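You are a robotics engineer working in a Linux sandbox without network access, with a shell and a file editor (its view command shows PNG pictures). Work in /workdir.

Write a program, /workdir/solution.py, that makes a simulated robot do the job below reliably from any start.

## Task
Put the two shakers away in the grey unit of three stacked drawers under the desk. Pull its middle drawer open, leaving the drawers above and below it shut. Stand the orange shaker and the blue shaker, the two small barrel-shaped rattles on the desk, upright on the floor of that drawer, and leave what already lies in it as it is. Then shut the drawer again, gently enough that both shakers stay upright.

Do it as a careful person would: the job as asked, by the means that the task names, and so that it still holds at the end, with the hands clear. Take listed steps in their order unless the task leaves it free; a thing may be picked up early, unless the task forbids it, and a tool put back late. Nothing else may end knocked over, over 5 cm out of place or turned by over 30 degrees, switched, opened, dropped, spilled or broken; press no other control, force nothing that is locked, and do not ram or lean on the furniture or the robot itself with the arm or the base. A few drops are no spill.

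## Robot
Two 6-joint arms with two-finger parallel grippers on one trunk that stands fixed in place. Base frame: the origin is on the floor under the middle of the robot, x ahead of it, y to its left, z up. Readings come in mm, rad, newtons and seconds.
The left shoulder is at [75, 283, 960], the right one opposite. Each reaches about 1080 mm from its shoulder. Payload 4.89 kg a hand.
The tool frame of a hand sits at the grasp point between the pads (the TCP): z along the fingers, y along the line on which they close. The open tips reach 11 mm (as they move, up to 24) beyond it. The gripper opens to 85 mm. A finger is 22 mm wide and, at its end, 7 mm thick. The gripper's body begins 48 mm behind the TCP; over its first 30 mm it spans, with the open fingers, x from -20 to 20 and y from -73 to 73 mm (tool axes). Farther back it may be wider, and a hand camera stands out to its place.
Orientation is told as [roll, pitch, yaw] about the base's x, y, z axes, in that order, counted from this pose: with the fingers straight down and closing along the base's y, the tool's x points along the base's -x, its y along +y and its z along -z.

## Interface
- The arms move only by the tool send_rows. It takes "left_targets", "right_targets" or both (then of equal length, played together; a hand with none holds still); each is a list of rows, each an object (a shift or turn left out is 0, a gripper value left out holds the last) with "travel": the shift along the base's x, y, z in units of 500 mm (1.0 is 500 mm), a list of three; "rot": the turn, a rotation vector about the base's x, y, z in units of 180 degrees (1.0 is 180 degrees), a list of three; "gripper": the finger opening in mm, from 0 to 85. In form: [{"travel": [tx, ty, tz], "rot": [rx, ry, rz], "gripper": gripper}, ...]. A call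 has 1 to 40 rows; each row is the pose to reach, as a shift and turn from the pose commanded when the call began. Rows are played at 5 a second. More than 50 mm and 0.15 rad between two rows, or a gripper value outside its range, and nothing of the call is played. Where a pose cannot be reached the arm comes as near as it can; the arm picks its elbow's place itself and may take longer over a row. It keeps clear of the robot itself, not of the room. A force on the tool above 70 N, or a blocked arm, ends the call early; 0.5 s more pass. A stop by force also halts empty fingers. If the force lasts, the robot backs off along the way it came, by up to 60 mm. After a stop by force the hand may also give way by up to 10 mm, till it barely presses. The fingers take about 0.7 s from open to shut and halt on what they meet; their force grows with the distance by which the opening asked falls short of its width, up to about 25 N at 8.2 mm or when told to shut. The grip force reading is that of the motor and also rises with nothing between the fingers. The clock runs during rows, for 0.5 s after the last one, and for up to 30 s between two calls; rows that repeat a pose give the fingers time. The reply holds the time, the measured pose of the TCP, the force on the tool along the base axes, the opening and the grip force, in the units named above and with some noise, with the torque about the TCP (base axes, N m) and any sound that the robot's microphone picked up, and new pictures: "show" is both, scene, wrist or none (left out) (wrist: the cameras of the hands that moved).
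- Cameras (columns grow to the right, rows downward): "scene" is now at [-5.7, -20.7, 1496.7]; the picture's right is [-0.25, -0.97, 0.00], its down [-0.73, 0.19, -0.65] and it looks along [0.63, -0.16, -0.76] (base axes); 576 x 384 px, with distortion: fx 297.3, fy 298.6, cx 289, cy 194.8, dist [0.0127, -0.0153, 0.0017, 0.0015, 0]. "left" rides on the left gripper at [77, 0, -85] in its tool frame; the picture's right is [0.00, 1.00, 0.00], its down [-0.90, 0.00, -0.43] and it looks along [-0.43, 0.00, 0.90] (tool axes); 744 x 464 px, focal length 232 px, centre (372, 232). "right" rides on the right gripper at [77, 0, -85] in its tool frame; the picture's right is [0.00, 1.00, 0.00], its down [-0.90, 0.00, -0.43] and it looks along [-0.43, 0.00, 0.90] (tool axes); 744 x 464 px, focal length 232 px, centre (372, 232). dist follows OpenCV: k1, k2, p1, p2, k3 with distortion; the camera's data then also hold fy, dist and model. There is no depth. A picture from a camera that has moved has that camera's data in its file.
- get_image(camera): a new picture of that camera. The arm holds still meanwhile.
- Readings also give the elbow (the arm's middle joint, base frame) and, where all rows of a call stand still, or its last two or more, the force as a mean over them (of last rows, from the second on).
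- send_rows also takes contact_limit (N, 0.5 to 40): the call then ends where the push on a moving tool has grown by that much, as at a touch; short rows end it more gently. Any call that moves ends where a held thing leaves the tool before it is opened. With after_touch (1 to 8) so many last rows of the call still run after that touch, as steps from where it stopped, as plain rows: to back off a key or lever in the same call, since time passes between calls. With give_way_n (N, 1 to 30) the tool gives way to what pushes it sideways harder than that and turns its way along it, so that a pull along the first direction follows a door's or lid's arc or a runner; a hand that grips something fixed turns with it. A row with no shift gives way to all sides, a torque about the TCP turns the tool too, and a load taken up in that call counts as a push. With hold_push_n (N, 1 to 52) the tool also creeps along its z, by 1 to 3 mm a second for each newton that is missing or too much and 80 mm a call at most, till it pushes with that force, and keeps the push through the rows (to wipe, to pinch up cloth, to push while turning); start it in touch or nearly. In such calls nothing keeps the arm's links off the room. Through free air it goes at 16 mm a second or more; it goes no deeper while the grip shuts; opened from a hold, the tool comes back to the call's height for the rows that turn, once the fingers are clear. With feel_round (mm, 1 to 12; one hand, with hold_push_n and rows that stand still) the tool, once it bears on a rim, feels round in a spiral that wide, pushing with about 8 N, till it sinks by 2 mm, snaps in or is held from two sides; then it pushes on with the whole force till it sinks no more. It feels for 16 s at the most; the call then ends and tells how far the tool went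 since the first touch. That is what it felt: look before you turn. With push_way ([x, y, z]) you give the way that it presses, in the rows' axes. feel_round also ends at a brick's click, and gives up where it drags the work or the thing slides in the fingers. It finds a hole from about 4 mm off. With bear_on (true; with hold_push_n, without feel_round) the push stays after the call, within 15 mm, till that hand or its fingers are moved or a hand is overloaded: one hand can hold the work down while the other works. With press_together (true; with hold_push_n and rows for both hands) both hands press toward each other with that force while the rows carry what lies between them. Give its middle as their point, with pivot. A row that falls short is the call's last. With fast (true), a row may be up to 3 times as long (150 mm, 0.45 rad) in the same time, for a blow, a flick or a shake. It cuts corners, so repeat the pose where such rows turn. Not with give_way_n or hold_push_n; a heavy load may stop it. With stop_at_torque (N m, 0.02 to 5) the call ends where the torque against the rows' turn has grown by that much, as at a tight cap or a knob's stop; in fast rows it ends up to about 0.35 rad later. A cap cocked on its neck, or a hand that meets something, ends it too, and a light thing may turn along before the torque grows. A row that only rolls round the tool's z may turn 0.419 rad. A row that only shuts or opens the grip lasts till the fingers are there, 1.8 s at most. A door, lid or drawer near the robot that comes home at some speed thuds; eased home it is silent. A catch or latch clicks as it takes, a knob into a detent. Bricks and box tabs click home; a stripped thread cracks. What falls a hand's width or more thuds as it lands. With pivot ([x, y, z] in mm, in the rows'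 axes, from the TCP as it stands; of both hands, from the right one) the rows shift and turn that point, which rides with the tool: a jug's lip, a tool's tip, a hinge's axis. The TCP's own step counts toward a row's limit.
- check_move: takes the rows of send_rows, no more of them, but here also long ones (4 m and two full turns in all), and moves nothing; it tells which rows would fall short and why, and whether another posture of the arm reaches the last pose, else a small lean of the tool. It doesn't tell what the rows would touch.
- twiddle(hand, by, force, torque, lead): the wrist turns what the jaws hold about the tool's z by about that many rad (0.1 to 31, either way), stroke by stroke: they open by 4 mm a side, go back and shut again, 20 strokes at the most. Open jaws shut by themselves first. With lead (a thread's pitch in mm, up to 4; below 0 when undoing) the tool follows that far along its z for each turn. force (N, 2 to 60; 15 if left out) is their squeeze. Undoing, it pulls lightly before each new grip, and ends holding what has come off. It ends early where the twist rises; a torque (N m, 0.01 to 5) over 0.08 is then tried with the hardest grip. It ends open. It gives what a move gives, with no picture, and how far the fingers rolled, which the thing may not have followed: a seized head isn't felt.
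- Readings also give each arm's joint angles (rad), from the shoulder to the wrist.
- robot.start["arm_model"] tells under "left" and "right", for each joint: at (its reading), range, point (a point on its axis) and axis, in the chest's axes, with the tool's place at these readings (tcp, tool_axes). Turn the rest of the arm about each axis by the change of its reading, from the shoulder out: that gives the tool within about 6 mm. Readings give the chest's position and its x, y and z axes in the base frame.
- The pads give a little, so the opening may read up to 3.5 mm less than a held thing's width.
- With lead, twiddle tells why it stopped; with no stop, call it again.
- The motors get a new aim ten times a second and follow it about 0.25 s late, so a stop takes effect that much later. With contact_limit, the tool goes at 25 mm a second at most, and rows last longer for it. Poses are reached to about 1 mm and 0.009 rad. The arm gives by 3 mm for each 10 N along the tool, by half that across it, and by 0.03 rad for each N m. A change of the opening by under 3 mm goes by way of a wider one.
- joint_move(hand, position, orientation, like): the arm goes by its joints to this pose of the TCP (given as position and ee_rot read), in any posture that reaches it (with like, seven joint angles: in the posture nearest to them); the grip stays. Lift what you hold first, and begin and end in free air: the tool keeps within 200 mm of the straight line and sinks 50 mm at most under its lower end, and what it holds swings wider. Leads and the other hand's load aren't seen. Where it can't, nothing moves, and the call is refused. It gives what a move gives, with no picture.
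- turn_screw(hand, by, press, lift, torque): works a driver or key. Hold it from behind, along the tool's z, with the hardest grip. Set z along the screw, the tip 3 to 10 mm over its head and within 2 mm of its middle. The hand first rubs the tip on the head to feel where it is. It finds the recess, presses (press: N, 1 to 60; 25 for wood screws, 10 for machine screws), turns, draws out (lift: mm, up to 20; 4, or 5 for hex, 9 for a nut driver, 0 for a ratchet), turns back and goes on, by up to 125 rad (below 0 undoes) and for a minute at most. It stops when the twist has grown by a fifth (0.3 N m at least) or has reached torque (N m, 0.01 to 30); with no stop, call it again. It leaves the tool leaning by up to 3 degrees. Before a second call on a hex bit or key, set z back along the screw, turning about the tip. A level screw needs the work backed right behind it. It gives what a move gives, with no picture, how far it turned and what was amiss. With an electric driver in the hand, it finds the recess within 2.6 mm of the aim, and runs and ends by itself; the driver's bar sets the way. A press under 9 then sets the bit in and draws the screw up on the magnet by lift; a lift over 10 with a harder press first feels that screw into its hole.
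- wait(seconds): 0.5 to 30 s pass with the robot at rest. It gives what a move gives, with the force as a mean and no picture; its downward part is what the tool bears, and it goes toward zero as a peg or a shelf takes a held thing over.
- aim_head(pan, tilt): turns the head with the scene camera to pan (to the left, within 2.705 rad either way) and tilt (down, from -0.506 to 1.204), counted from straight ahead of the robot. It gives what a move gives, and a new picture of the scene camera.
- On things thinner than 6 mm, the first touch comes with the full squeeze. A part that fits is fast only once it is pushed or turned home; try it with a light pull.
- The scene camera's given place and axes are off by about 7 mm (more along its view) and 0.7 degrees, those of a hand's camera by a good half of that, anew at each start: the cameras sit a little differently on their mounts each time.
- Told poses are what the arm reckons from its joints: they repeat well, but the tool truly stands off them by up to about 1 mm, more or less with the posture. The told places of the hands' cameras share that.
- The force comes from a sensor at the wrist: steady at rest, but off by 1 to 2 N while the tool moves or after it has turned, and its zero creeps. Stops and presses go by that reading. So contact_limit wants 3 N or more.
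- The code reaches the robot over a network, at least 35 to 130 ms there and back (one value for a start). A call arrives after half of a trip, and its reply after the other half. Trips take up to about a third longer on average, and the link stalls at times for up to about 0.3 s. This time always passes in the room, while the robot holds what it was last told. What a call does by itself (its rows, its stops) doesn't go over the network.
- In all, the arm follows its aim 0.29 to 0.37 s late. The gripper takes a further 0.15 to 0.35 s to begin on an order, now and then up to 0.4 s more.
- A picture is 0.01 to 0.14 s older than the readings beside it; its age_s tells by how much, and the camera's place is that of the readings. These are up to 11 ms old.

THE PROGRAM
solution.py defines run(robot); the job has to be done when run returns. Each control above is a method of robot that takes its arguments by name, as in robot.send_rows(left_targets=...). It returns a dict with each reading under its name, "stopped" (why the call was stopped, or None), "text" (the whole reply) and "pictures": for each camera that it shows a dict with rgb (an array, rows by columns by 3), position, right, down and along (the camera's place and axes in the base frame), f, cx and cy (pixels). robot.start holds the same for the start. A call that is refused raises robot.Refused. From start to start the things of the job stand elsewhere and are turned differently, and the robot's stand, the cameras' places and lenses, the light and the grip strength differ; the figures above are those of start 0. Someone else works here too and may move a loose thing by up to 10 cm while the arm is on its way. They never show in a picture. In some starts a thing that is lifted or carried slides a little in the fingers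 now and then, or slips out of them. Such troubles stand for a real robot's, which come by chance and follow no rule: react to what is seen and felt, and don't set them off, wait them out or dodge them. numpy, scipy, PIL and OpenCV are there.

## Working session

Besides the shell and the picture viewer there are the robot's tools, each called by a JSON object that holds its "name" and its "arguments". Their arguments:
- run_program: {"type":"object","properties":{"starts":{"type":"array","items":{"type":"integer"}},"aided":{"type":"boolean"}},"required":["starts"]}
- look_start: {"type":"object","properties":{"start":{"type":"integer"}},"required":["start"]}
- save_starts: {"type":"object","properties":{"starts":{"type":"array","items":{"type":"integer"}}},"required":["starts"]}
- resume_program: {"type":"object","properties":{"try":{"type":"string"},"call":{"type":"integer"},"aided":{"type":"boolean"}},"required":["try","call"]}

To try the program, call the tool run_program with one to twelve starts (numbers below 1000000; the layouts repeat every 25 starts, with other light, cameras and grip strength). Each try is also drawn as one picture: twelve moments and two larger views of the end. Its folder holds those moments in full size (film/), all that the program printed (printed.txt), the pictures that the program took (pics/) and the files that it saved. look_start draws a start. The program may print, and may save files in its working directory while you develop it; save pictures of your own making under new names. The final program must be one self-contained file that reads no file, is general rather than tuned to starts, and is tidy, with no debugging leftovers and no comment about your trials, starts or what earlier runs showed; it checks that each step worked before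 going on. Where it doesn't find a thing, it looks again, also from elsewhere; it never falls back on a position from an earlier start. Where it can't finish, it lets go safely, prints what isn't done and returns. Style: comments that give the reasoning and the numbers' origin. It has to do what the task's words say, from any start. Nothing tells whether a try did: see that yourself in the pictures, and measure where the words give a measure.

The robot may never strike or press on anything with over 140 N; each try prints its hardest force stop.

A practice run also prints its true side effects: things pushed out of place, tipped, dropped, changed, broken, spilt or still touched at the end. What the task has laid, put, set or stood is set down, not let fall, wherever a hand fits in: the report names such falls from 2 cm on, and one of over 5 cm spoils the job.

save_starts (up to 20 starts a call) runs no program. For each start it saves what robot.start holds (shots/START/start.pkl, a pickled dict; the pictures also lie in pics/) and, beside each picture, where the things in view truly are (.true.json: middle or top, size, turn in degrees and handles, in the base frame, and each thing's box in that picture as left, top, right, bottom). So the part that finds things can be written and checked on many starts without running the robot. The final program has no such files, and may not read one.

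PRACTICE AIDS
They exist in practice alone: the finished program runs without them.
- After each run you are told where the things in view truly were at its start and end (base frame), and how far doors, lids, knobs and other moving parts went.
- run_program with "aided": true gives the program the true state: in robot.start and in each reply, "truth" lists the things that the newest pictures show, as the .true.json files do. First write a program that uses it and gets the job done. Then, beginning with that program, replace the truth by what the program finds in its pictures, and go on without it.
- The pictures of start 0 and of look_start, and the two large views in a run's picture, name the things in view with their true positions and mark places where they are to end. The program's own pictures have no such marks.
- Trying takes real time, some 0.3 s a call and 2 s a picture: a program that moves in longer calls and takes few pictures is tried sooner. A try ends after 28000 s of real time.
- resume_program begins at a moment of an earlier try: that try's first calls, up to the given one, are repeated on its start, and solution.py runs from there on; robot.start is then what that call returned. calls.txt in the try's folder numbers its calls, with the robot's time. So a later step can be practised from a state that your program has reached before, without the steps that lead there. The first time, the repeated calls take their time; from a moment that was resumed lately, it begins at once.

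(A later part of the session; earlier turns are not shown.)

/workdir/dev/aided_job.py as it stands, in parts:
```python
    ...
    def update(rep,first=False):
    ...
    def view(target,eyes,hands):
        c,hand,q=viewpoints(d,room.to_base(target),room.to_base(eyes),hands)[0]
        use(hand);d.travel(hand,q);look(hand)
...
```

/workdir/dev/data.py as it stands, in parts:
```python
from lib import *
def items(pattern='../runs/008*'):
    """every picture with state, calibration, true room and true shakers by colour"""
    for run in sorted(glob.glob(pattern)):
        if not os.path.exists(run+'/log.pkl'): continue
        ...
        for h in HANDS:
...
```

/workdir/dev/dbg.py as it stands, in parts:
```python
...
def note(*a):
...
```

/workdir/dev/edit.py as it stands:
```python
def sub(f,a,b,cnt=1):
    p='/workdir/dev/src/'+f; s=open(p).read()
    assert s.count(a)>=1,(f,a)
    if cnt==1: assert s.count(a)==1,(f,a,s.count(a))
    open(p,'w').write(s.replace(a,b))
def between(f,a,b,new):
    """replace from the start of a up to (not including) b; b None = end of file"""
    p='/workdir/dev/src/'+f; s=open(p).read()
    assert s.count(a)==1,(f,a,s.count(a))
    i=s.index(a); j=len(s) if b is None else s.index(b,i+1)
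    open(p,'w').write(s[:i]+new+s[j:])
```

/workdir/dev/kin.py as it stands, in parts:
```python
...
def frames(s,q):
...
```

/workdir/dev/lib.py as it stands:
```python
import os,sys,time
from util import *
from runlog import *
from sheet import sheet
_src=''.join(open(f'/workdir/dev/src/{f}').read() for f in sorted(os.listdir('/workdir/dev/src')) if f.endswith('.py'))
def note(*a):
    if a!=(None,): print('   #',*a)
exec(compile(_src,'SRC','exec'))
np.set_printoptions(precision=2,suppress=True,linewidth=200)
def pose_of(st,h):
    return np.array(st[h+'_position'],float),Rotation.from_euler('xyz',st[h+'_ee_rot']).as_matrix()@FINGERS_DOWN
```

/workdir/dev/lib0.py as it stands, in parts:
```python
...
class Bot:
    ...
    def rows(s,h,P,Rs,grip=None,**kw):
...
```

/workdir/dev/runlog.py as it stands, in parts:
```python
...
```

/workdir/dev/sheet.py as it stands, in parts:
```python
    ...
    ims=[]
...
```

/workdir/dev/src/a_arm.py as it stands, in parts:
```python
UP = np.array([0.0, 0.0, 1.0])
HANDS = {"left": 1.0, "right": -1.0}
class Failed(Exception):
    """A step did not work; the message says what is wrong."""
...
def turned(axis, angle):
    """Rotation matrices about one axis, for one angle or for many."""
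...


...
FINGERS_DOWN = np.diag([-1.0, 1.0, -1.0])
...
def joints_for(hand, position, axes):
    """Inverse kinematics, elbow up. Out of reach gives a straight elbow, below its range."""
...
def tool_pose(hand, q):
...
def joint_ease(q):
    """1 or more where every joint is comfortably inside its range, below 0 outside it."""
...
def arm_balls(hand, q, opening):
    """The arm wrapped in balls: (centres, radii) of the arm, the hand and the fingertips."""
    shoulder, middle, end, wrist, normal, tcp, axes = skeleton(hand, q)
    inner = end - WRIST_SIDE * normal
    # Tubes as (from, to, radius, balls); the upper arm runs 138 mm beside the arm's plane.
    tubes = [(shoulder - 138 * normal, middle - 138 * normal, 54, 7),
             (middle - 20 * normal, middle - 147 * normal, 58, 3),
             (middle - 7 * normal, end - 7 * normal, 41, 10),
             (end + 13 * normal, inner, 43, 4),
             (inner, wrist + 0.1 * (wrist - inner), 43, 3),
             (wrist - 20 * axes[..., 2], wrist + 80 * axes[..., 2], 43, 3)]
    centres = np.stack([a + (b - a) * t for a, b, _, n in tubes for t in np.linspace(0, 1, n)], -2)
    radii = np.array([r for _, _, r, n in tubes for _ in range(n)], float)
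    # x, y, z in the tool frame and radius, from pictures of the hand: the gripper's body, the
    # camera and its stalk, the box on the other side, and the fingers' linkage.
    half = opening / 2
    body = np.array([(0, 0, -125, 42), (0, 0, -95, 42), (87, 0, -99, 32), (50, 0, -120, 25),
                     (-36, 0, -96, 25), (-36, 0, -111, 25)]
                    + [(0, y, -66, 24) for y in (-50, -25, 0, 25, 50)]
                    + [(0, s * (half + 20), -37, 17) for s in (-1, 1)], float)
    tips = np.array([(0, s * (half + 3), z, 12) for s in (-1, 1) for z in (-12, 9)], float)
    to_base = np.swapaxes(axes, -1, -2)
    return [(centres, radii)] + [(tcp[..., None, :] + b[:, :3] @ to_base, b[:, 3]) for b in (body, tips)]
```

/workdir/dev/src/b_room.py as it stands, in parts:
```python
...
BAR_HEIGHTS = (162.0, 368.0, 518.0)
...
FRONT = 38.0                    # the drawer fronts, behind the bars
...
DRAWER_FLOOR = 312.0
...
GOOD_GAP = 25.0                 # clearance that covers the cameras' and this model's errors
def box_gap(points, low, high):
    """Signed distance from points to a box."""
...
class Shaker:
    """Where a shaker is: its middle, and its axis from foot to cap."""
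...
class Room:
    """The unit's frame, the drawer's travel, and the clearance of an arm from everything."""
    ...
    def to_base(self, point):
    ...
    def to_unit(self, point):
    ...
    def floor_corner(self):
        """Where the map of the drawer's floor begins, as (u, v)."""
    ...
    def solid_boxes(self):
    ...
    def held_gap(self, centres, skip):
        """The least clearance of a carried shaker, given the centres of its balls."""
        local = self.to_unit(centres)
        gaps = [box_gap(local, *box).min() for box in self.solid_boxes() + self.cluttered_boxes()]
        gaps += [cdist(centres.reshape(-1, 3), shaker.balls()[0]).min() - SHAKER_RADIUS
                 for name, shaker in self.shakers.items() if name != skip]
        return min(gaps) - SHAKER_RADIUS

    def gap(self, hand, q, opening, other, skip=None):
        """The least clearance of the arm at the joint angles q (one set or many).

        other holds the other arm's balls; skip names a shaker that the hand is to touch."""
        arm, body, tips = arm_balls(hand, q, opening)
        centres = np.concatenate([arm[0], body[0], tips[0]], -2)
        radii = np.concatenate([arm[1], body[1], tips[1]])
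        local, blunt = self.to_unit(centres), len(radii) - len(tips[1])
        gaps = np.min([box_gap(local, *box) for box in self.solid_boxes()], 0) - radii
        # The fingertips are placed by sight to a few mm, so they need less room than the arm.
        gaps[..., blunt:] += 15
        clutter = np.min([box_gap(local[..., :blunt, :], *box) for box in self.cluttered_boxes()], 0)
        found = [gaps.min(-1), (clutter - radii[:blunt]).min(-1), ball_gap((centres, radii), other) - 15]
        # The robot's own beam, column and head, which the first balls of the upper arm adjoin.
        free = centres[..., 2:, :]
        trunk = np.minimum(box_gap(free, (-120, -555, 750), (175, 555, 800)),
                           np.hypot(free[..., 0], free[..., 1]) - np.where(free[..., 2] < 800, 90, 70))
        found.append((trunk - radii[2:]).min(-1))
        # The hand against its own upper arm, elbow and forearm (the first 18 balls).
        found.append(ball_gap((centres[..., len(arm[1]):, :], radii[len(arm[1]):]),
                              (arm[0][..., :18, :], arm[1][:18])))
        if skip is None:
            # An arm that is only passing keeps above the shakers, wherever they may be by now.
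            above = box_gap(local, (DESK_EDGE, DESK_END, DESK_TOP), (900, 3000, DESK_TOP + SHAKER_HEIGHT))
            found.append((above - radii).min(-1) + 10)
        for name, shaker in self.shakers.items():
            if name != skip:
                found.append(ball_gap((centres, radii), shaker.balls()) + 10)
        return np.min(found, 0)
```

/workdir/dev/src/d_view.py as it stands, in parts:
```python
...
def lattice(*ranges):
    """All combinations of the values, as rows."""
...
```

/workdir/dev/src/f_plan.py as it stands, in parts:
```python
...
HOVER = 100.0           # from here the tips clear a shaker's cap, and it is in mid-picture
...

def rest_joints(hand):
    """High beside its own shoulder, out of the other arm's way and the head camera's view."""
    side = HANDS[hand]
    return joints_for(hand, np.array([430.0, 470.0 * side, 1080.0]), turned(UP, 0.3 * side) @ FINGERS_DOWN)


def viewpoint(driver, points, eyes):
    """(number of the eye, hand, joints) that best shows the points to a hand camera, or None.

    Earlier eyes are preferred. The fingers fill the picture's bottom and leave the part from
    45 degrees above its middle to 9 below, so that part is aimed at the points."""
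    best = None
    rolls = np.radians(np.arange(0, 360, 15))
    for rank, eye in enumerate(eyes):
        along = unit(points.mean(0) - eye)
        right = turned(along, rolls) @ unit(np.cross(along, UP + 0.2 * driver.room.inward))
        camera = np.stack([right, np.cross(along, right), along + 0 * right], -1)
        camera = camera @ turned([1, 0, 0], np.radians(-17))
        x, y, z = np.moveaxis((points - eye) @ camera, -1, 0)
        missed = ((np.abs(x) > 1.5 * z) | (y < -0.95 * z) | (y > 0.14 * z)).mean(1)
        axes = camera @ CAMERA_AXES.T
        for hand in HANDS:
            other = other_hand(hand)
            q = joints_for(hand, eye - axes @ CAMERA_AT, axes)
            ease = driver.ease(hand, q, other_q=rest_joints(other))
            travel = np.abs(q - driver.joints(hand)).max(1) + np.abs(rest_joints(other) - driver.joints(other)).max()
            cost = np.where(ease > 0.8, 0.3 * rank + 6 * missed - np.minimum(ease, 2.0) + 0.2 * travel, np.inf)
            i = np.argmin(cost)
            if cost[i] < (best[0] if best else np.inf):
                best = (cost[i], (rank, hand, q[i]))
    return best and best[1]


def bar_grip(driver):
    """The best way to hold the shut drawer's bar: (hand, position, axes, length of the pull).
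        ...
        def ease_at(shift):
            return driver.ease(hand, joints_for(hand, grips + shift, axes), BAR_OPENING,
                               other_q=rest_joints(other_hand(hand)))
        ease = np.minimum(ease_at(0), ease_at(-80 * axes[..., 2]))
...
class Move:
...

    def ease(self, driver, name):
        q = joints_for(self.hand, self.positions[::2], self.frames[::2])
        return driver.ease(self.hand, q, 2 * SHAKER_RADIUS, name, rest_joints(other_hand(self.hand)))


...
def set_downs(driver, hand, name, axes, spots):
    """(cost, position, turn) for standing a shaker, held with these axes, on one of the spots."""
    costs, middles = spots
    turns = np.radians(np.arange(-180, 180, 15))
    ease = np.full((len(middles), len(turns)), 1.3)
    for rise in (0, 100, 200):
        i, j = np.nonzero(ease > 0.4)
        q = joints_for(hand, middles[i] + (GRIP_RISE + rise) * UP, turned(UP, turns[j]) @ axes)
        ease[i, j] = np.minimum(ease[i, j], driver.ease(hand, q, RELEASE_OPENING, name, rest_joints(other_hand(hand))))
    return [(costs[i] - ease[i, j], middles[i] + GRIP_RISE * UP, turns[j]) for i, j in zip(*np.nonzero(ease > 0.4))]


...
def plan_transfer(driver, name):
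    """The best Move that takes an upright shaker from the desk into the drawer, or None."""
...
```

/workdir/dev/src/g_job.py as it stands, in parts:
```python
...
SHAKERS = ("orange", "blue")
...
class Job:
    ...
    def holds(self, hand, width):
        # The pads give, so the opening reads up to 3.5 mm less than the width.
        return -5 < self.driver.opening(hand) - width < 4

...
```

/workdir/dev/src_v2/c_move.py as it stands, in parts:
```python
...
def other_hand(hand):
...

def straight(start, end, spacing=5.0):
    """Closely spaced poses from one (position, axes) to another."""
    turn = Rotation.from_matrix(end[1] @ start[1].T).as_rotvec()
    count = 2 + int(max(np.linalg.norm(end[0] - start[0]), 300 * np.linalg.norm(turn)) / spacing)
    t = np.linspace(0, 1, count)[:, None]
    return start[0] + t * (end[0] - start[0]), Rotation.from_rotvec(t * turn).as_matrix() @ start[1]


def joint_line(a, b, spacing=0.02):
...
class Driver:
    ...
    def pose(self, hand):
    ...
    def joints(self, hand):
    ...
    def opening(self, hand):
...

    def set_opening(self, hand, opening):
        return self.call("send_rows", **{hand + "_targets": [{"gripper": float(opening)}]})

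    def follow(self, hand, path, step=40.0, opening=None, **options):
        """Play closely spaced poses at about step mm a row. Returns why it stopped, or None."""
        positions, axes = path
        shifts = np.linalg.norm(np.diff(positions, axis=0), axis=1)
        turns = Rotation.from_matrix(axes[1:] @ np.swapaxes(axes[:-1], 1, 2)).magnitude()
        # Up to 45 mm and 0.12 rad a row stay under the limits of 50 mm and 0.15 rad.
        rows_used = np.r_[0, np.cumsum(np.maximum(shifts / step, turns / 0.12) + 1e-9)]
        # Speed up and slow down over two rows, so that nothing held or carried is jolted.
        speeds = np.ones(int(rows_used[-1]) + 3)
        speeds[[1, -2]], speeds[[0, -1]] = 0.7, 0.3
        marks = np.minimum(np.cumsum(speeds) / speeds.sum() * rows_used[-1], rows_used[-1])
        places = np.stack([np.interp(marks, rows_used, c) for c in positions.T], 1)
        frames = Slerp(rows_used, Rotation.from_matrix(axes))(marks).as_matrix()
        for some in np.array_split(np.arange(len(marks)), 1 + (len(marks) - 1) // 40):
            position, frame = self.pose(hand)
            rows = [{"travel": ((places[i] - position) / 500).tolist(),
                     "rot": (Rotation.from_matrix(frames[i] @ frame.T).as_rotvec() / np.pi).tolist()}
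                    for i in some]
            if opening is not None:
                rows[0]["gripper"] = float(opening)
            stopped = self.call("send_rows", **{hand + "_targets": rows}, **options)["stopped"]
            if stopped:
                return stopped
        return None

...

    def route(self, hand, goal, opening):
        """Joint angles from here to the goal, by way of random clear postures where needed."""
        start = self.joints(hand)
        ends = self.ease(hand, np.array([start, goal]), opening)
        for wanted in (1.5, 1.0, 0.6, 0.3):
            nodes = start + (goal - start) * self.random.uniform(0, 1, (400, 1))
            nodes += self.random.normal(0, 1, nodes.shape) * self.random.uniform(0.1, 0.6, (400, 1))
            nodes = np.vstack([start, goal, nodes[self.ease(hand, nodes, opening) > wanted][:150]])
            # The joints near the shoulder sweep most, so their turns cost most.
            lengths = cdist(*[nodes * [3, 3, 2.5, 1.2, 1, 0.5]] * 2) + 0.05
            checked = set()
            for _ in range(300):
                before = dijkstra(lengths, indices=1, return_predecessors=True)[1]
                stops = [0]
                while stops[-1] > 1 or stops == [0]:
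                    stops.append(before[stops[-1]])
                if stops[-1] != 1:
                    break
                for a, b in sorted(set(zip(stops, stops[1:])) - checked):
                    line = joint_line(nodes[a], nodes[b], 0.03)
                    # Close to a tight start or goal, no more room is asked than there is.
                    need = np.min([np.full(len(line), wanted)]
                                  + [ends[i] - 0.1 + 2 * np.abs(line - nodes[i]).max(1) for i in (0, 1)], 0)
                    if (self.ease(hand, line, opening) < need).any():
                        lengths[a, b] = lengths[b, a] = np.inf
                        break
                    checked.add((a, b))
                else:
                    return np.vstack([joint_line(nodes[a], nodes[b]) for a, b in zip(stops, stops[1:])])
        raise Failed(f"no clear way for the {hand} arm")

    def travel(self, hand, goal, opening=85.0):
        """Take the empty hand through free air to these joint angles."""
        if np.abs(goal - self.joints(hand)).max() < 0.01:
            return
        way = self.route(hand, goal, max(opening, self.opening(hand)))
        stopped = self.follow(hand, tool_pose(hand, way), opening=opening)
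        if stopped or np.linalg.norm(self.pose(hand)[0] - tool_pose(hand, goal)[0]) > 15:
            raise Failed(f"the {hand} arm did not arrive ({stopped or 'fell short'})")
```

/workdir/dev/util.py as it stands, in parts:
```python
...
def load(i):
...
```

```bash
cd /workdir/dev; cp -r src src_v3; python3 - <<'E'
from edit import *
sub('a_arm.py',"""             (end + 13 * normal, inner, 43, 4),
""","""             (end, end, 64, 1),
             (end + 13 * normal, inner, 43, 4),
""")
sub('a_arm.py',"""    tips = np.array([(0, s * (half + 3), z, 12) for s in (-1, 1) for z in (-12, 9)], float)
""","""    # The space between the fingers counts as theirs, since they may open or shut on the way.
    tips = np.array([(0, s * (half + 3), z, 12) for s in (-1, -0.5, 0, 0.5, 1) for z in (-12, 9)], float)
""")
sub('b_room.py',"""        other holds the other arm's balls; skip names a shaker that the hand is to touch.\"\"\"""",
"""        other holds the other arm's balls; skip names what the hand is to touch, if anything.\"\"\"""")
sub('b_room.py',"""        local, blunt = self.to_unit(centres), len(radii) - len(tips[1])
        gaps = np.min([box_gap(local, *box) for box in self.solid_boxes()], 0) - radii
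        # The fingertips are placed by sight to a few mm, so they need less room than the arm.
""","""        local = self.to_unit(centres)
        gaps = np.min([box_gap(local, *box) for box in self.solid_boxes()], 0) - radii
        # Fingertips at work are placed by sight to a few mm, so they need less room than the rest.
        blunt = len(radii) - (len(tips[1]) if skip else 0)
""")
sub('b_room.py',"        if skip is None:\n","        if not skip:\n")
sub('c_move.py',"""def straight(start""",'''def rest_joints(hand):
    """High beside its own shoulder, out of the other arm's way and the head camera's view."""
    side = HANDS[hand]
    return joints_for(hand, np.array([430.0, 470.0 * side, 1080.0]), turned(UP, 0.3 * side) @ FINGERS_DOWN)


def straight(start''')
between('f_plan.py','def rest_joints','def viewpoint','')
between('c_move.py','    def ease(self','    def set_opening','''    def gaps(self, hand, q, opening, other_q, skip=None):
        """The arm's least clearance for each row of joint angles, with the other arm at other_q."""
        balls = [np.concatenate(column) for column in zip(*arm_balls(other_hand(hand), other_q, 85.0))]
        return np.concatenate([self.room.gap(hand, some, opening, balls, skip)
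                               for some in np.array_split(q, 1 + len(q) // 500)])

    def ease(self, hand, q, opening=85.0, skip=None):
        """How comfortable joint angles are while the other arm rests: 1 is ample, 0 a limit or a touch."""
        ease = joint_ease(q)
        inside = ease > 0
        if inside.any():
            gaps = self.gaps(hand, q[inside], opening, rest_joints(other_hand(hand)), skip)
            ease[inside] = np.minimum(ease[inside], gaps / GOOD_GAP)
        return ease

''')
between('c_move.py','    def route(self',None,'''    def route(self, hand, goal, opening):
        """(joint angles from here to the goal, clearance), by way of other postures where needed."""
        def gaps(q):
            return self.gaps(hand, q, opening, self.joints(other_hand(hand)))

        ends = np.array([self.joints(hand), goal])
        tight, (positions, axes) = gaps(ends), tool_pose(hand, ends)
        # The way out of a tight place mostly leads up, or back along the fingers.
        exits = np.vstack([joints_for(hand, positions + rise * UP - back * axes[..., 2], axes)
                           for rise, back in ((80, 0), (160, 0), (260, 0), (0, 80), (80, 80))])
        for wanted in (40, 30, 20, 12):
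            nodes = ends[0] + (goal - ends[0]) * self.random.uniform(0, 1, (400, 1))
            nodes += self.random.normal(0, 1, nodes.shape) * self.random.uniform(0.1, 0.6, (400, 1))
            nodes = np.vstack([exits, nodes[gaps(nodes) > wanted]])
            nodes = np.vstack([ends, nodes[joint_ease(nodes) > 0.5][:100]])
            # The joints near the shoulder sweep most, so their turns cost most.
            lengths = cdist(*[nodes * [3, 3, 2.5, 1.2, 1, 0.5]] * 2) + 0.05
            checked = set()
            for _ in range(300):
                before = dijkstra(lengths, indices=1, return_predecessors=True)[1]
                stops = [0]
                while stops[-1] > 1 or stops == [0]:
                    stops.append(before[stops[-1]])
                if stops[-1] != 1:
                    break
                for a, b in sorted(set(zip(stops, stops[1:])) - checked):
                    line = joint_line(nodes[a], nodes[b], 0.025)
                    # Close to a tight start or goal, no more room is asked than there is.
                    need = (tight - 3 + 50 * np.abs(line[:, None] - ends).max(-1)).min(1)
                    if (gaps(line) < np.minimum(need, wanted)).any():
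                        lengths[a, b] = lengths[b, a] = np.inf
                        break
                    checked.add((a, b))
                else:
                    note('route', wanted, tight, len(stops), len(checked))
                    return np.vstack([joint_line(nodes[a], nodes[b]) for a, b in zip(stops, stops[1:])]), wanted
        raise Failed(f"no clear way for the {hand} arm")

    def travel(self, hand, goal, opening=85.0):
        """Take the empty hand through free air to these joint angles."""
        if np.abs(goal - self.joints(hand)).max() < 0.01:
            return
        for _ in range(2):
            way, clearance = self.route(hand, goal, max(opening, self.opening(hand)))
            # The arm lags and so cuts corners, by less than one row's length.
            stopped = self.follow(hand, tool_pose(hand, way), clearance, opening)
            if not stopped and np.linalg.norm(self.pose(hand)[0] - tool_pose(hand, goal)[0]) < 15:
                return
        raise Failed(f"the {hand} arm did not arrive ({stopped or 'fell short'})")
''')
import re
for f in ('f_plan.py',):
    p='src/'+f;s=open(p).read()
    s=s.replace(", rest_joints(other_hand(hand)))",")").replace(", rest_joints(other_hand(self.hand)))",")")
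    s=s.replace("driver.ease(hand, q, other_q=rest_joints(other))","driver.ease(hand, q)")
    s=s.replace("""BAR_OPENING,
                               other_q=rest_joints(other_hand(hand)))""",'BAR_OPENING, "bar")')
    open(p,'w').write(s)
sub('g_job.py',"""        # The pads give, so the opening reads up to 3.5 mm less than the width.
        return -5 < self.driver.opening(hand) - width < 4""","""        # The pads give, so the opening reads up to 3.5 mm less than the width.
        return -5 < self.driver.opening(hand) - width < 4 and self.driver.now[hand + "_grasp_force"] > 5""")
E
grep -n "\.ease(\|rest_joints" src/*.py; python3 - <<'E'
import pickle,glob,numpy as np
g=[]
for f in glob.glob('/workdir/runs/0*/log.pkl'):
    for name,kw,rep in pickle.load(open(f,'rb')):
        for h in('left','right'):
            w=rep.get(h+'_width')
            if w and (37<w<46 or 7<w<16): g.append((rep[h+'_grasp_force'],w,f[-22:-8]))
print(sorted(g)[:12],len(g))
E
```

```text
src/c_move.py:8:def rest_joints(hand):
src/c_move.py:77:            gaps = self.gaps(hand, q[inside], opening, rest_joints(other_hand(hand)), skip)
src/c_move.py:123:            return min(0.2, self.ease(hand, q[1:], self.opening(hand), skip).min())
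src/f_plan.py:33:            ease = driver.ease(hand, q)
src/f_plan.py:34:            travel = np.abs(q - driver.joints(hand)).max(1) + np.abs(rest_joints(other) - driver.joints(other)).max()
src/f_plan.py:58:            return driver.ease(hand, joints_for(hand, grips + shift, axes), BAR_OPENING, "bar")
src/f_plan.py:92:        return driver.ease(self.hand, q, 2 * SHAKER_RADIUS, name)
src/f_plan.py:155:        ease[i, j] = np.minimum(ease[i, j], driver.ease(hand, q, RELEASE_OPENING, name))
src/f_plan.py:182:            ease, effort = move.ease(driver, name).min(), effort + 15
src/f_plan.py:201:        ease = driver.ease(hand, q, 85.0, name).min(0)
src/f_plan.py:268:        ease[live] = np.minimum(ease[live], driver.ease(hand, q, NARROW_OPENING, name))
src/f_plan.py:287:                    and move.is_smooth() and move.ease(driver, name).min() > 0.1):
src/f_plan.py:377:        ease = driver.ease(hand, joints_for(hand, stops, axes), 0.0, name).min(0)
src/g_job.py:27:        self.driver.travel(other_hand(hand), rest_joints(other_hand(hand)))
src/g_job.py:44:                self.driver.travel(hand, rest_joints(hand))
src/g_job.py:47:                self.driver.follow(hand, tool_pose(hand, joint_line(self.driver.joints(hand), rest_joints(hand))))
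src/g_job.py:424:            self.driver.travel(hand, rest_joints(hand))
[(0.0, 38.0, 'ns/024_start48'), (0.0, 41.6, 'ns/009_start36'), (0.0, 41.6, 'ns/009_start36'), (0.0, 41.6, 'ns/009_start36'), (0.0, 41.6, 'ns/009_start36'), (0.0, 41.6, 'ns/009_start36'), (0.0, 41.6, 'ns/009_start36'), (0.0, 41.6, 'ns/009_start36'), (0.0, 41.6, 'ns/009_start36'), (0.0, 41.6, 'ns/009_start36'), (0.0, 42.0, 'ns/009_start36'), (0.0, 42.8, 'ns/009_start36')] 656
```

```bash
cd /workdir/dev; python3 - <<'E'
import pickle,glob,numpy as np
g=[]
for f in glob.glob('/workdir/runs/0*/log.pkl'):
    if '009_' in f: continue
    for name,kw,rep in pickle.load(open(f,'rb')):
        for h in('left','right'):
            w=rep.get(h+'_width')
            if w and (37<w<46 or 7<w<16): g.append((rep[h+'_grasp_force'],w,f[-22:-8]))
print(sorted(g)[:8],len(g))
E
cat util.py; cat t_right.py; ls ../shots | wc -l
```

```text
[(0.0, 38.0, 'ns/024_start48'), (0.9, 40.3, 'ns/024_start48'), (18.4, 42.0, 'ns/023_start32'), (18.8, 41.6, 'ns/008_start38'), (18.9, 41.1, 'ns/008_start32'), (19.0, 42.8, 'ns/023_start32'), (19.1, 11.6, 'ns/008_start38'), (19.1, 11.6, 'ns/025_start38')] 608
import pickle,json,glob,numpy as np,cv2
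def load(i):
    s=pickle.load(open(f'/workdir/shots/{i}/start.pkl','rb'))
    th={}
    for f in glob.glob(f'/workdir/shots/{i}/pics/*.true.json'):
        for t in json.load(open(f))['things']: th[(t['name'],tuple(t['centre']))]=t
    s['things']=list(th.values())
    d=[t for t in s['things'] if 'drawer' in t['name']][0]
    a=np.array(d['axis']);a/=np.linalg.norm(a)
    h=np.array(d['handles'][0]);
    u=-a; v=np.cross([0,0,1],u)
    s['R']=np.array([u,v,[0,0,1]]).T; s['o']=np.array([h[0],h[1],0.])
    return s
def loadpic(path):
    p=json.load(open(path.replace('.png','.json')))
    for k in ('position','right','down','along','dist'):
        if k in p: p[k]=np.array(p[k],float)
    p['rgb']=cv2.cvtColor(cv2.imread(path),cv2.COLOR_BGR2RGB)
    return p
def proj(p,P):
    P=np.asarray(P,float)-p['position']
    z=P@p['along'];x=P@p['right']/z;y=P@p['down']/z
    if p.get('dist') is not None:
        k1,k2,p1,p2,k3=p['dist'];r=x*x+y*y;g=1+k1*r+k2*r*r+k3*r**3
        x,y=x*g+2*p1*x*y+p2*(r+2*x*x),y*g+p1*(r+2*y*y)+2*p2*x*y
    return np.stack([x*p['f']+p['cx'],y*p.get('fy',p['f'])+p['cy']],-1)
def ray(p,uv):
    uv=np.asarray(uv,float)
    K=np.array([[p['f'],0,p['cx']],[0,p.get('fy',p['f']),p['cy']],[0,0,1]])
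    xy=cv2.undistortPoints(uv.reshape(-1,1,2),K,p.get('dist')).reshape(uv.shape)
    d=xy[...,:1]*p['right']+xy[...,1:]*p['down']+p['along']
    return d/np.linalg.norm(d,axis=-1,keepdims=True)
def onz(p,uv,z):
    d=ray(p,uv);return p['position']+d*((z-p['position'][2])/d[...,2:])
def rect(p,o,e1,e2,r1,r2,res=1.):
    a=np.arange(r1[0],r1[1],res*np.sign(r1[1]-r1[0]));b=np.arange(r2[0],r2[1],res*np.sign(r2[1]-r2[0]))
    P=o+a[None,:,None]*e1+b[:,None,None]*e2
    uv=proj(p,P).astype(np.float32)
    uv[((P-p['position'])@p['along'])<=0]=-10
    return cv2.remap(p['rgb'],uv[...,0],uv[...,1],cv2.INTER_CUBIC),a,b
def grid(im,a,b,step=100):
    im=cv2.cvtColor(im,cv2.COLOR_RGB2BGR).copy()
    for v in range(-3000,3000,step):
        i=np.argmin(abs(a-v))
        if abs(a[i]-v)<2 : cv2.line(im,(i,0),(i,8),(0,255,0),1);cv2.putText(im,str(v),(i-12,20),0,.35,(0,255,0),1); im[::6,i]=(0,255,0)
        j=np.argmin(abs(b-v))
        if abs(b[j]-v)<2 : cv2.line(im,(0,j),(8,j),(0,255,0),1);cv2.putText(im,str(v),(10,j+4),0,.35,(0,255,0),1); im[j,::6]=(0,255,0)
    return im
def bright(im,g=0.6): return (255*(im/255.)**g).astype(np.uint8)
from data import *
import sys,copy
class Fake(Driver):
    def __init__(s, room):
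        s.room=room; s.random=np.random.default_rng(0)
    def joints(s,hand): return rest_joints(hand)
import lib
quiet=len(sys.argv)<4
if quiet: lib.note=lambda *a:None
def rooms(pattern):
    seen=set()
    for it in items(pattern):
        if it['run'] in seen or it['cam']=='scene' or not it['room'].pulled or it['room'].pulled<250: continue
        seen.add(it['run']); room=it['room']
        map_floor(View(loadpic(it['f']),it['cal']),room)
        yield it['run'],room
if __name__=='__main__':
  rng=np.random.default_rng(1); N=int(sys.argv[2])
  for run,room in rooms(sys.argv[1]):
    d=Fake(room); res=[]; t0=time.process_time(); calls=0
    for k in range(N):
        room.shakers={}
        if k%2:
            c,m,a=resting_places(room,DRAWER_FLOOR,None); room.shakers['blue']=Shaker(m[rng.integers(min(20,len(m)))])
        while True:
            u=rng.uniform(room.floor_corner()[0]+21,-10); v=rng.uniform(-143,143); h=rng.uniform(0,2*np.pi)
            s=Shaker(room.to_base([u,v,DRAWER_FLOOR+21]),turned(UP,h)[:,0])
            pts=s.centre+np.outer([-30,0,30],s.axis)
            loc=room.to_unit(pts)
            if (room.clearance(pts,DRAWER_FLOOR,'orange')>6).all() and np.abs(loc[:,1]).max()<143 and loc[:,0].min()>room.floor_corner()[0]+21: break
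        room.shakers['orange']=s; seq=''
        for step in range(7):
            s=room.shakers['orange']; calls+=1
            m=plan_righting(d,'orange')
            if m:
                turn=m.frames[-1]@m.frames[0].T
                s=Shaker(m.positions[-1]+turn@(s.centre-m.positions[0]),turn@s.axis); room.shakers['orange']=s
                if s.upright: seq+='U'; break
                seq+='L'
            else:
                m=plan_nudge(d,'orange')
                if not m: seq+='X'; break
                s.centre+=(m.positions[-1]-m.positions[0])/2; seq+='n'
        res.append(seq+('' if seq[-1]=='U' else f'({u:.0f},{v:.0f},{np.degrees(h-room.yaw)%360:.0f})'))
    print(run[8:],room.origin[:2].round(),round(np.degrees(room.yaw)),round(room.pulled),' '.join(res),f'{(time.process_time()-t0)/calls:.1f}s',flush=True)
32
```

```bash
cd /workdir/dev; cat > t_plan.py <<'E'
from data import *
import lib,sys
notes=[]
lib.note=lambda *a:notes.append(a)
class Fake(Driver):
    def __init__(s, room):
        s.room=room; s.random=np.random.default_rng(0); s.q={h:rest_joints(h) for h in HANDS}; s.out=[]
    def joints(s,hand): return s.q[hand]
    def opening(s,hand): return 85.
    def travel(s,hand,goal,opening=85.):
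        if np.abs(goal-s.q[hand]).max()<0.01: return
        t=time.process_time()
        try:
            way,w=s.route(hand,goal,85.)
            g=s.gaps(hand,way,85.,s.q[other_hand(hand)])
            n=[a for a in notes if a[0]=='route'][-1]
            s.out.append(f'{w}/{g.min():.0f}/{n[3]}'+(f'({time.process_time()-t:.0f}s)' if time.process_time()-t>1.5 else ''))
        except Failed as e: s.out.append('FAIL')
        s.q[hand]=goal
    def go(s,hand,q): s.travel(other_hand(hand),rest_joints(other_hand(hand))); s.travel(hand,q)
    def see(s,points,eyes):
        c=viewpoint(s,s.room.to_base(points),list(s.room.to_base(eyes)))
        if not c: s.out.append('NOEYE'); return
        s.go(c[1],c[2])
free=cv2.imread('../view/free_011_start48.png',0)>0
if __name__=='__main__':
  for i in range(int(sys.argv[1]),int(sys.argv[2])):
    st=load(i);room=Room(*st['o'][:2],np.arctan2(st['R'][1,0],st['R'][0,0]));d=Fake(room);t0=time.process_time()
    d.q={h:np.delete(st[h+'_joint angles'],2) for h in HANDS}
    d.see(lattice([0],[-130,130],BAR_HEIGHTS),[(-330, 0, 600), (-330, 100, 640), (-330, -100, 640), (-280, 0, 540), (-280, 150, 560)])
    hand,shut,axes,pull=bar_grip(d);merit=[a for a in notes if a[0]=='bar grip'][-1][1]
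    d.go(hand,joints_for(hand,shut-80*axes[:,2],axes))
    room.pulled=pull;barq=joints_for(hand,shut-pull*room.inward-45*axes[:,2],axes);d.q[hand]=barq
    room.free[:]=free; room.free[int((FRONT+pull-70)/2):]=False
    sh=[t for t in st['things'] if t['name']=='shaker']
    for n,t in zip(SHAKERS,sh): room.shakers[n]=Shaker(t['centre'])
    def drawer():
        u,v=room.floor_corner()+[140,0]
        d.see(lattice(np.linspace(u-130,-30,4),[v,0,-v],[DRAWER_FLOOR]),[(u, 0, 660), (u - 50, 0, 660), (u, 70, 660), (u, -70, 660), (u, 0, 760), (u + 60, 0, 700)])
    res=[]
    for n in list(room.shakers):
        drawer()
        d.see(lattice([0,150,300],np.linspace(-350,350,4),[795]),[(-40, 0, 1130), (-120, 0, 1130), (-40, 120, 1130), (-120, 150, 1130)])
        m=plan_transfer(d,n)
        if not m: res.append('NONE');continue
        a=[a for a in notes if a[0]=='transfer'][-1];res.append(f'{a[2][0]}{a[3]:.0f}:{m.ease(d,n).min():.2f}')
        d.go(m.hand,joints_for(m.hand,m.positions[0]-HOVER*m.frames[0][:,2],m.frames[0]))
        room.shakers[n]=Shaker(m.positions[-1]-10*UP);d.q[m.hand]=joints_for(m.hand,m.positions[-1]+150*UP,m.frames[-1])
    drawer();d.go(hand,barq)
    room.pulled=0;d.q[hand]=joints_for(hand,shut-80*axes[:,2],axes);d.travel(hand,rest_joints(hand))
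    print(i,round(np.degrees(room.yaw)),hand[0],pull,round(merit,2),*res,'|',*d.out,f'{time.process_time()-t0:.0f}s',flush=True)
E
(python3 t_plan.py 0 13 > /tmp/a.txt 2>&1 & python3 t_plan.py 13 25 > /tmp/b.txt 2>&1; wait); cat /tmp/a.txt /tmp/b.txt
```

```text
0 45 r 385.0 0.81 r0:1.04 l-40:1.15 | 40/95/2 40/43/3 40/53/3 40/9/3 40/18/5(2s) 40/39/3 40/52/2 40/36/2 40/39/3 40/95/2 40/33/2 40/31/3 40/44/3 40/18/3 40/10/3 11s
1 45 r 385.0 0.76 r-24:1.15 l0:1.06 | 40/95/2 40/63/3 40/52/3 40/8/3 40/18/4 40/54/3 40/46/2 40/58/2 40/46/4 40/95/2 40/52/2 40/35/2 40/43/3 40/18/3 40/9/3 17s
2 45 r 385.0 0.81 r-12:1.31 r-24:1.31 | 40/95/2 40/53/3 40/53/3 40/9/3 40/18/5(2s) 40/39/3 40/52/2 40/57/2 40/39/3 40/46/2 40/52/2 40/18/4(2s) 40/10/3 13s
3 45 r 385.0 0.76 r-12:1.31 l40:0.96 | 40/95/2 40/83/2 40/9/2 40/18/4(2s) 40/53/3 40/52/2 40/57/2 40/41/4 40/95/2 40/33/2 40/31/2 40/47/3 40/18/3 40/3/3 15s
4 0 l 330.0 0.49 l0:0.83 r-12:0.87 | 40/95/2 40/27/3 40/27/4 40/10/4(2s) 20/18/4(3s) 40/42/3 40/52/2 40/55/2 40/42/3 40/95/2 40/52/2 40/50/2 40/47/3 12/12/4(10s) 30/10/4(5s) 29s
5 0 l 385.0 0.81 r-24:1.61 r-12:1.02 | 40/95/2 40/49/3 40/50/3 40/10/3 20/18/4(3s) 40/53/3 40/95/2 40/46/2 40/58/2 40/56/3 40/52/2 40/74/2 40/44/3 12/16/4(12s) 40/10/4(2s) 24s
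6 45 r 385.0 0.81 r-24:1.21 l-32:1.21 | 40/95/2 40/72/3 40/52/3 40/10/3 40/18/4 40/55/3 40/46/2 40/58/2 40/44/4 40/95/2 40/40/2 40/30/3 40/42/4 40/18/3 40/10/3 20s
7 0 l 330.0 0.49 l0:0.83 r-12:0.87 | 40/95/2 40/27/3 40/27/4 40/10/4(2s) 20/18/4(3s) 40/42/3 40/52/2 40/55/2 40/42/3 40/95/2 40/52/2 40/50/2 40/47/3 12/12/4(10s) 30/10/4(5s) 29s
8 45 r 385.0 0.81 r-32:1.40 r-12:0.83 | 40/95/2 40/42/3 40/53/3 40/9/3 40/18/5(2s) 40/39/3 40/40/2 40/52/2 40/39/3 40/52/2 40/49/2 40/18/4(2s) 40/10/3 12s
9 45 l 360.0 0.8 r-24:1.14 l-40:1.20 | 40/95/2 40/102/2 40/95/2 20/20/4(9s) 40/22/3 40/50/3 40/95/2 40/46/2 40/53/2 40/41/3 40/41/3 40/33/3 40/46/2 30/22/3(4s) 20/15/4(9s) 36s
10 45 r 385.0 0.81 l0:1.06 r-24:1.41 | 40/95/2 40/73/3 40/53/3 40/9/3 40/18/5(2s) 40/39/3 40/95/2 40/52/2 40/32/2 40/57/2 40/95/2 40/46/2 40/58/2 40/18/5(3s) 40/10/3 13s
11 45 l 385.0 0.68 l-32:1.04 r-12:0.83 | 40/95/2 40/121/2 40/95/2 30/9/4(6s) 40/18/3 40/55/2 40/40/2 40/32/3 40/55/2 40/95/2 40/52/2 40/49/2 40/58/2 30/18/3(3s) 30/4/4(5s) 27s
12 45 r 385.0 0.76 r-12:1.31 r-12:0.83 | 40/95/2 40/41/4 40/52/3 40/8/3 40/18/4 40/54/3 40/52/2 40/57/2 40/46/4 40/52/2 40/49/2 40/18/4(2s) 40/8/3 15s
13 45 r 385.0 0.81 r-24:1.46 r-12:1.14 | 40/95/2 40/45/3 40/52/3 40/10/3 40/18/4 40/55/3 40/46/2 40/58/2 40/44/4 40/52/2 40/66/2 40/18/4 40/10/3 12s
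14 0 l 330.0 0.49 l0:0.79 r-12:0.87 | 40/95/2 40/27/3 40/27/4 40/10/4(2s) 20/18/4(3s) 40/42/3 40/52/2 40/55/2 40/42/3 40/95/2 40/52/2 40/50/2 40/47/3 12/12/4(11s) 30/10/4(5s) 31s
15 45 r 385.0 0.81 r0:1.04 r-24:1.33 | 40/95/2 40/72/3 40/52/3 40/10/3 40/18/4 40/55/3 40/52/2 40/35/2 40/44/4 40/46/2 40/47/2 40/18/4(2s) 40/9/3 12s
16 45 r 385.0 0.81 r-12:1.31 r-32:0.98 | 40/95/2 40/52/3 40/53/3 40/9/3 40/18/5(2s) 40/39/3 40/52/2 40/57/2 40/39/3 40/40/2 40/38/2 40/18/4(2s) 40/10/3 10s
17 45 r 385.0 0.81 r-32:1.31 l0:1.01 | 40/95/2 40/44/3 40/52/3 40/10/3 40/18/4 40/55/3 40/40/2 40/52/2 40/44/4 40/95/2 40/52/2 40/33/2 40/42/4 40/18/3 40/10/3 16s
18 45 l 330.0 0.74 l12:0.92 r-24:1.25 | 40/95/2 40/44/3 40/29/2 40/22/3 40/51/2 40/52/2 40/23/2 40/50/2 40/95/2 40/46/2 40/48/2 40/52/2 40/22/3 30/14/4(6s) 17s
19 45 l 360.0 0.79 r-12:0.95 l-40:0.49 | 40/95/2 40/126/2 40/95/2 20/20/4(10s) 40/22/3 40/50/3 40/95/2 40/52/2 40/52/2 40/42/3 40/95/2 40/33/2 40/43/2 30/22/3(4s) 20/15/4(9s) 32s
20 45 l 330.0 0.74 l12:0.84 l-32:0.56 | 40/95/2 40/108/2 40/95/2 20/29/4(9s) 40/22/3 40/51/2 40/52/2 40/21/2 40/51/2 40/40/2 40/23/3 40/22/3 30/14/4(5s) 24s
21 45 r 385.0 0.81 l0:0.93 l-32:1.07 | 40/95/2 40/72/3 40/52/3 40/10/3 40/18/4 40/55/3 40/95/2 40/52/2 40/33/2 40/56/2 40/40/2 40/27/3 40/42/4 40/18/3 40/10/3 15s
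22 45 r 385.0 0.76 r-24:1.31 r-24:1.15 | 40/95/2 40/51/3 40/52/3 40/8/3 40/18/4 40/54/3 40/46/2 40/58/2 40/46/4 40/46/2 40/47/2 40/18/4(2s) 40/9/3 12s
23 45 r 385.0 0.76 l0:1.06 r-40:1.08 | 40/95/2 40/71/3 40/52/3 40/8/3 40/18/4 40/54/3 40/95/2 40/52/2 40/35/2 40/55/2 40/95/2 40/33/2 40/44/2 40/18/5(2s) 40/9/3 16s
24 45 l 360.0 0.79 l0:0.81 r-12:0.95 | 40/95/2 40/66/3 40/20/2 40/22/3 40/54/3 40/52/2 40/21/2 40/50/3 40/95/2 40/52/2 40/52/2 40/80/2 40/22/3(2s) 30/14/3(5s) 19s
```

```bash
cd /workdir/dev; python3 - <<'E'
from edit import *
sub('c_move.py','''    def follow(self, hand, path, step=40.0, opening=None, **options):
        """Play closely spaced poses at about step mm a row. Returns why it stopped, or None."""''',
'''    def follow(self, hand, path, step=40.0, **options):
        """Play closely spaced poses at about step mm a row. Returns why it stopped, or None."""''')
sub('c_move.py','''        # Up to 45 mm and 0.12 rad a row stay under the limits of 50 mm and 0.15 rad.
        rows_used = np.r_[0, np.cumsum(np.maximum(shifts / step, turns / 0.12) + 1e-9)]
''','''        # A turn counts as the wrist's swing, so 45 mm a row stay under the limits of 50 mm and 0.15 rad.
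        rows_used = np.r_[0, np.cumsum(np.maximum(shifts, 330 * turns) / step + 1e-9)]
''')
sub('c_move.py','''            if opening is not None:
                rows[0]["gripper"] = float(opening)
''','')
between('c_move.py','    def route(self','        ends = np.array([self','''    def route(self, hand, goal):
        """(joint angles, clearances) from here to the goal, by way of other postures where needed."""
        def gaps(q):
            return self.gaps(hand, q, self.opening(hand), self.joints(other_hand(hand)))

''')
sub('c_move.py','''                    return np.vstack([joint_line(nodes[a], nodes[b]) for a, b in zip(stops, stops[1:])]), wanted
''','''                    way = np.vstack([joint_line(nodes[a], nodes[b]) for a, b in zip(stops, stops[1:])])
                    return way, gaps(way)
''')
between('c_move.py','    def travel(self',None,'''    def travel(self, hand, goal, opening=85.0):
        """Take the empty hand through free air to these joint angles, and to this opening."""
        if self.opening(hand) > opening + 3:
            self.set_opening(hand, opening)
        for tries_left in (2, 1, 0):
            if np.abs(goal - self.joints(hand)).max() < 0.03 and self.miss(hand, goal) < 4:
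                break
            if not tries_left:
                raise Failed(f"the {hand} arm does not get where it is sent")
            way, gaps = self.route(hand, goal)
            # The arm lags and so cuts corners, by less than a row's length: it goes slower where it is tight.
            self.follow(hand, tool_pose(hand, way), np.clip(gaps[1:], 10, 40))
        if self.opening(hand) < opening - 3:
            self.set_opening(hand, opening)
''')
E
python3 - <<'E'
import pickle,glob,numpy as np,sys
sys.path.insert(0,'/workdir/dev')
from lib import *
# how near do plain long moves end to their goal, in joints and position?
e=[]
for f in sorted(glob.glob('/workdir/runs/0[12]*/log.pkl')):
    st={}
    for n,(name,kw,rep) in enumerate(pickle.load(open(f,'rb'))):
        for h in HANDS:
            if list(kw)==[h+'_targets'] and 'travel' in kw[h+'_targets'][-1] and len(kw[h+'_targets'])>9 and not rep['stopped'] and 'gripper' in kw[h+'_targets'][0]:
                p,F=pose_of(st,h);r=kw[h+'_targets'][-1]
                P=p+500*np.array(r['travel']);G=Rotation.from_rotvec(np.pi*np.array(r['rot'])).as_matrix()@F
                e.append((np.abs(joints_for(h,P,G)-np.delete(rep[h+'_joint angles'],2)).max(),np.linalg.norm(P-rep[h+'_position']),f[-22:-8],n))
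        st.update(rep)
print(len(e),np.percentile([a[0] for a in e],[50,90,99,100]),np.percentile([a[1] for a in e],[50,90,99,100]));print(sorted(e)[-5:])
E
```

```text
434 [0.   0.01 0.01 0.02] [0.61 0.99 1.34 1.49]
[(np.float64(0.014628376108864583), np.float64(0.8091023822296156), 'ns/010_start46', 19), (np.float64(0.014652321774682786), np.float64(1.0353932634626797), 'ns/025_start38', 70), (np.float64(0.015056883894072115), np.float64(0.6142128294026525), 'ns/025_start38', 68), (np.float64(0.015722667935166523), np.float64(0.5709532229390268), 'ns/010_start45', 51), (np.float64(0.01879631599517473), np.float64(0.31561311607732745), 'ns/019_start32', 2)]
```

```bash
cd /workdir/dev; python3 - <<'E'
from edit import *
between('c_move.py','    def travel(self',None,'''    def travel(self, hand, goal, opening=85.0):
        """Take the empty hand through free air to these joint angles, and to this opening."""
        if self.opening(hand) > opening + 3:
            self.set_opening(hand, opening)
        tries = 0
        # A move that nothing hinders ends within 2 mm and 0.02 rad.
        while (np.linalg.norm(self.pose(hand)[0] - tool_pose(hand, goal)[0]) > 4
               or np.abs(goal - self.joints(hand)).max() > 0.05):
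            tries += 1
            if tries > 2:
                raise Failed(f"the {hand} arm does not get where it is sent")
            way, gaps = self.route(hand, goal)
            # The arm lags and so cuts corners, by less than a row's length: slower where it is tight.
            self.follow(hand, tool_pose(hand, way), np.clip(gaps[1:], 10, 40))
        if self.opening(hand) < opening - 3:
            self.set_opening(hand, opening)
''')
s=open('t_plan.py').read()
s=s.replace("def opening(s,hand): return 85.","def opening(s,hand): return s.w[hand]").replace("s.out=[]","s.out=[]; s.w={h:85. for h in HANDS}")
s=s.replace("        t=time.process_time()\n        try:","        t=time.process_time();s.w[hand]=min(s.w[hand],opening)\n        try:").replace("""way,w=s.route(hand,goal,85.)
            g=s.gaps(hand,way,85.,s.q[other_hand(hand)])""","way,g=s.route(hand,goal)").replace("{w}/","{n[1]}/").replace("        s.q[hand]=goal\n","        s.q[hand]=goal;s.w[hand]=opening\n")
s=s.replace("def go(s,hand,q): s.travel(other_hand(hand),rest_joints(other_hand(hand))); s.travel(hand,q)","def go(s,hand,q,w=85.): s.travel(other_hand(hand),rest_joints(other_hand(hand))); s.travel(hand,q,w)")
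s=s.replace("shut-80*axes[:,2],axes))\n    room","shut-80*axes[:,2],axes),34.)\n    room").replace("d.go(hand,barq)","d.go(hand,barq,34.)")
open('t_plan.py','w').write(s)
E
(python3 t_plan.py 0 13 > /tmp/a.txt 2>&1 & python3 t_plan.py 13 25 > /tmp/b.txt 2>&1; wait); cat /tmp/a.txt /tmp/b.txt | awk '{o=""; for(i=1;i<=NF;i++){ if ($i ~ /^40\/(2[5-9]|[3-9][0-9]|1[0-9][0-9])\/[0-9]$/) continue; o=o" "$i}; print o}'
```

```text
 0 45 r 385.0 0.81 r0:1.04 l-40:1.15 | 40/22/4 40/22/3 9s
 1 45 r 385.0 0.76 r-24:1.15 l0:1.06 | 40/21/5 40/21/3 17s
 2 45 r 385.0 0.81 r-12:1.31 r-24:1.31 | 40/22/4 40/22/3 10s
 3 45 r 385.0 0.76 r-12:1.31 l40:0.96 | 40/21/4 40/21/3 14s
 4 0 l 330.0 0.49 l0:0.83 r-12:0.87 | 40/29/4(2s) 30/22/4(3s) 12/13/5(10s) 40/29/4(2s) 26s
 5 0 l 385.0 0.81 r-24:1.61 r-12:1.02 | 20/21/3(3s) 12/14/4(9s) 22s
 6 45 r 385.0 0.81 r-24:1.21 l-32:1.21 | 40/22/5 40/22/3 18s
 7 0 l 330.0 0.49 l0:0.83 r-12:0.87 | 40/29/4(2s) 30/22/4(2s) 12/13/5(10s) 40/29/4(2s) 25s
 8 45 r 385.0 0.81 r-32:1.40 r-12:0.83 | 40/22/4 40/22/3 11s
 9 45 l 360.0 0.8 r-24:1.14 l-40:1.20 | 30/40/4(5s) 40/22/4 40/22/4 40/29/4(2s) 22s
 10 45 r 385.0 0.81 l0:1.06 r-24:1.41 | 40/22/4 40/22/4(2s) 11s
 11 45 l 385.0 0.68 l-32:1.04 r-12:0.83 | 30/28/5(6s) 40/19/4 40/19/3 40/28/5(3s) 22s
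 12 45 r 385.0 0.76 r-12:1.31 r-12:0.83 | 40/21/5 40/21/4(2s) 16s
 13 45 r 385.0 0.81 r-24:1.46 r-12:1.14 | 40/22/5 40/22/4 10s
 14 0 l 330.0 0.49 l0:0.79 r-12:0.87 | 40/29/4(2s) 30/22/4(2s) 12/13/5(10s) 40/29/4(2s) 27s
 15 45 r 385.0 0.81 r0:1.04 r-24:1.33 | 40/22/5 40/21/3(2s) 11s
 16 45 r 385.0 0.81 r-12:1.31 r-32:0.98 | 40/22/4 40/22/3 8s
 17 45 r 385.0 0.81 r-32:1.31 l0:1.01 | 40/22/5 40/22/3 17s
 18 45 l 330.0 0.74 l12:0.92 r-24:1.25 | 40/22/3 40/23/2 40/22/3 30/24/3(5s) 17s
 19 45 l 360.0 0.79 r-12:0.95 l-40:0.49 | 30/40/4(5s) 40/22/4 40/22/4 40/29/4(2s) 16s
 20 45 l 330.0 0.74 l12:0.84 l-32:0.56 | 30/35/4(5s) 40/22/4 40/21/2 40/23/3 40/22/3 30/24/3(5s) 20s
 21 45 r 385.0 0.81 l0:0.93 l-32:1.07 | 40/22/5 40/22/3 14s
 22 45 r 385.0 0.76 r-24:1.31 r-24:1.15 | 40/21/5 40/21/4(2s) 13s
 23 45 r 385.0 0.76 l0:1.06 r-40:1.08 | 40/21/5 40/21/4 15s
 24 45 l 360.0 0.79 l0:0.81 r-12:0.95 | 40/22/3 40/21/2 40/22/3 40/29/5(3s) 16s
```

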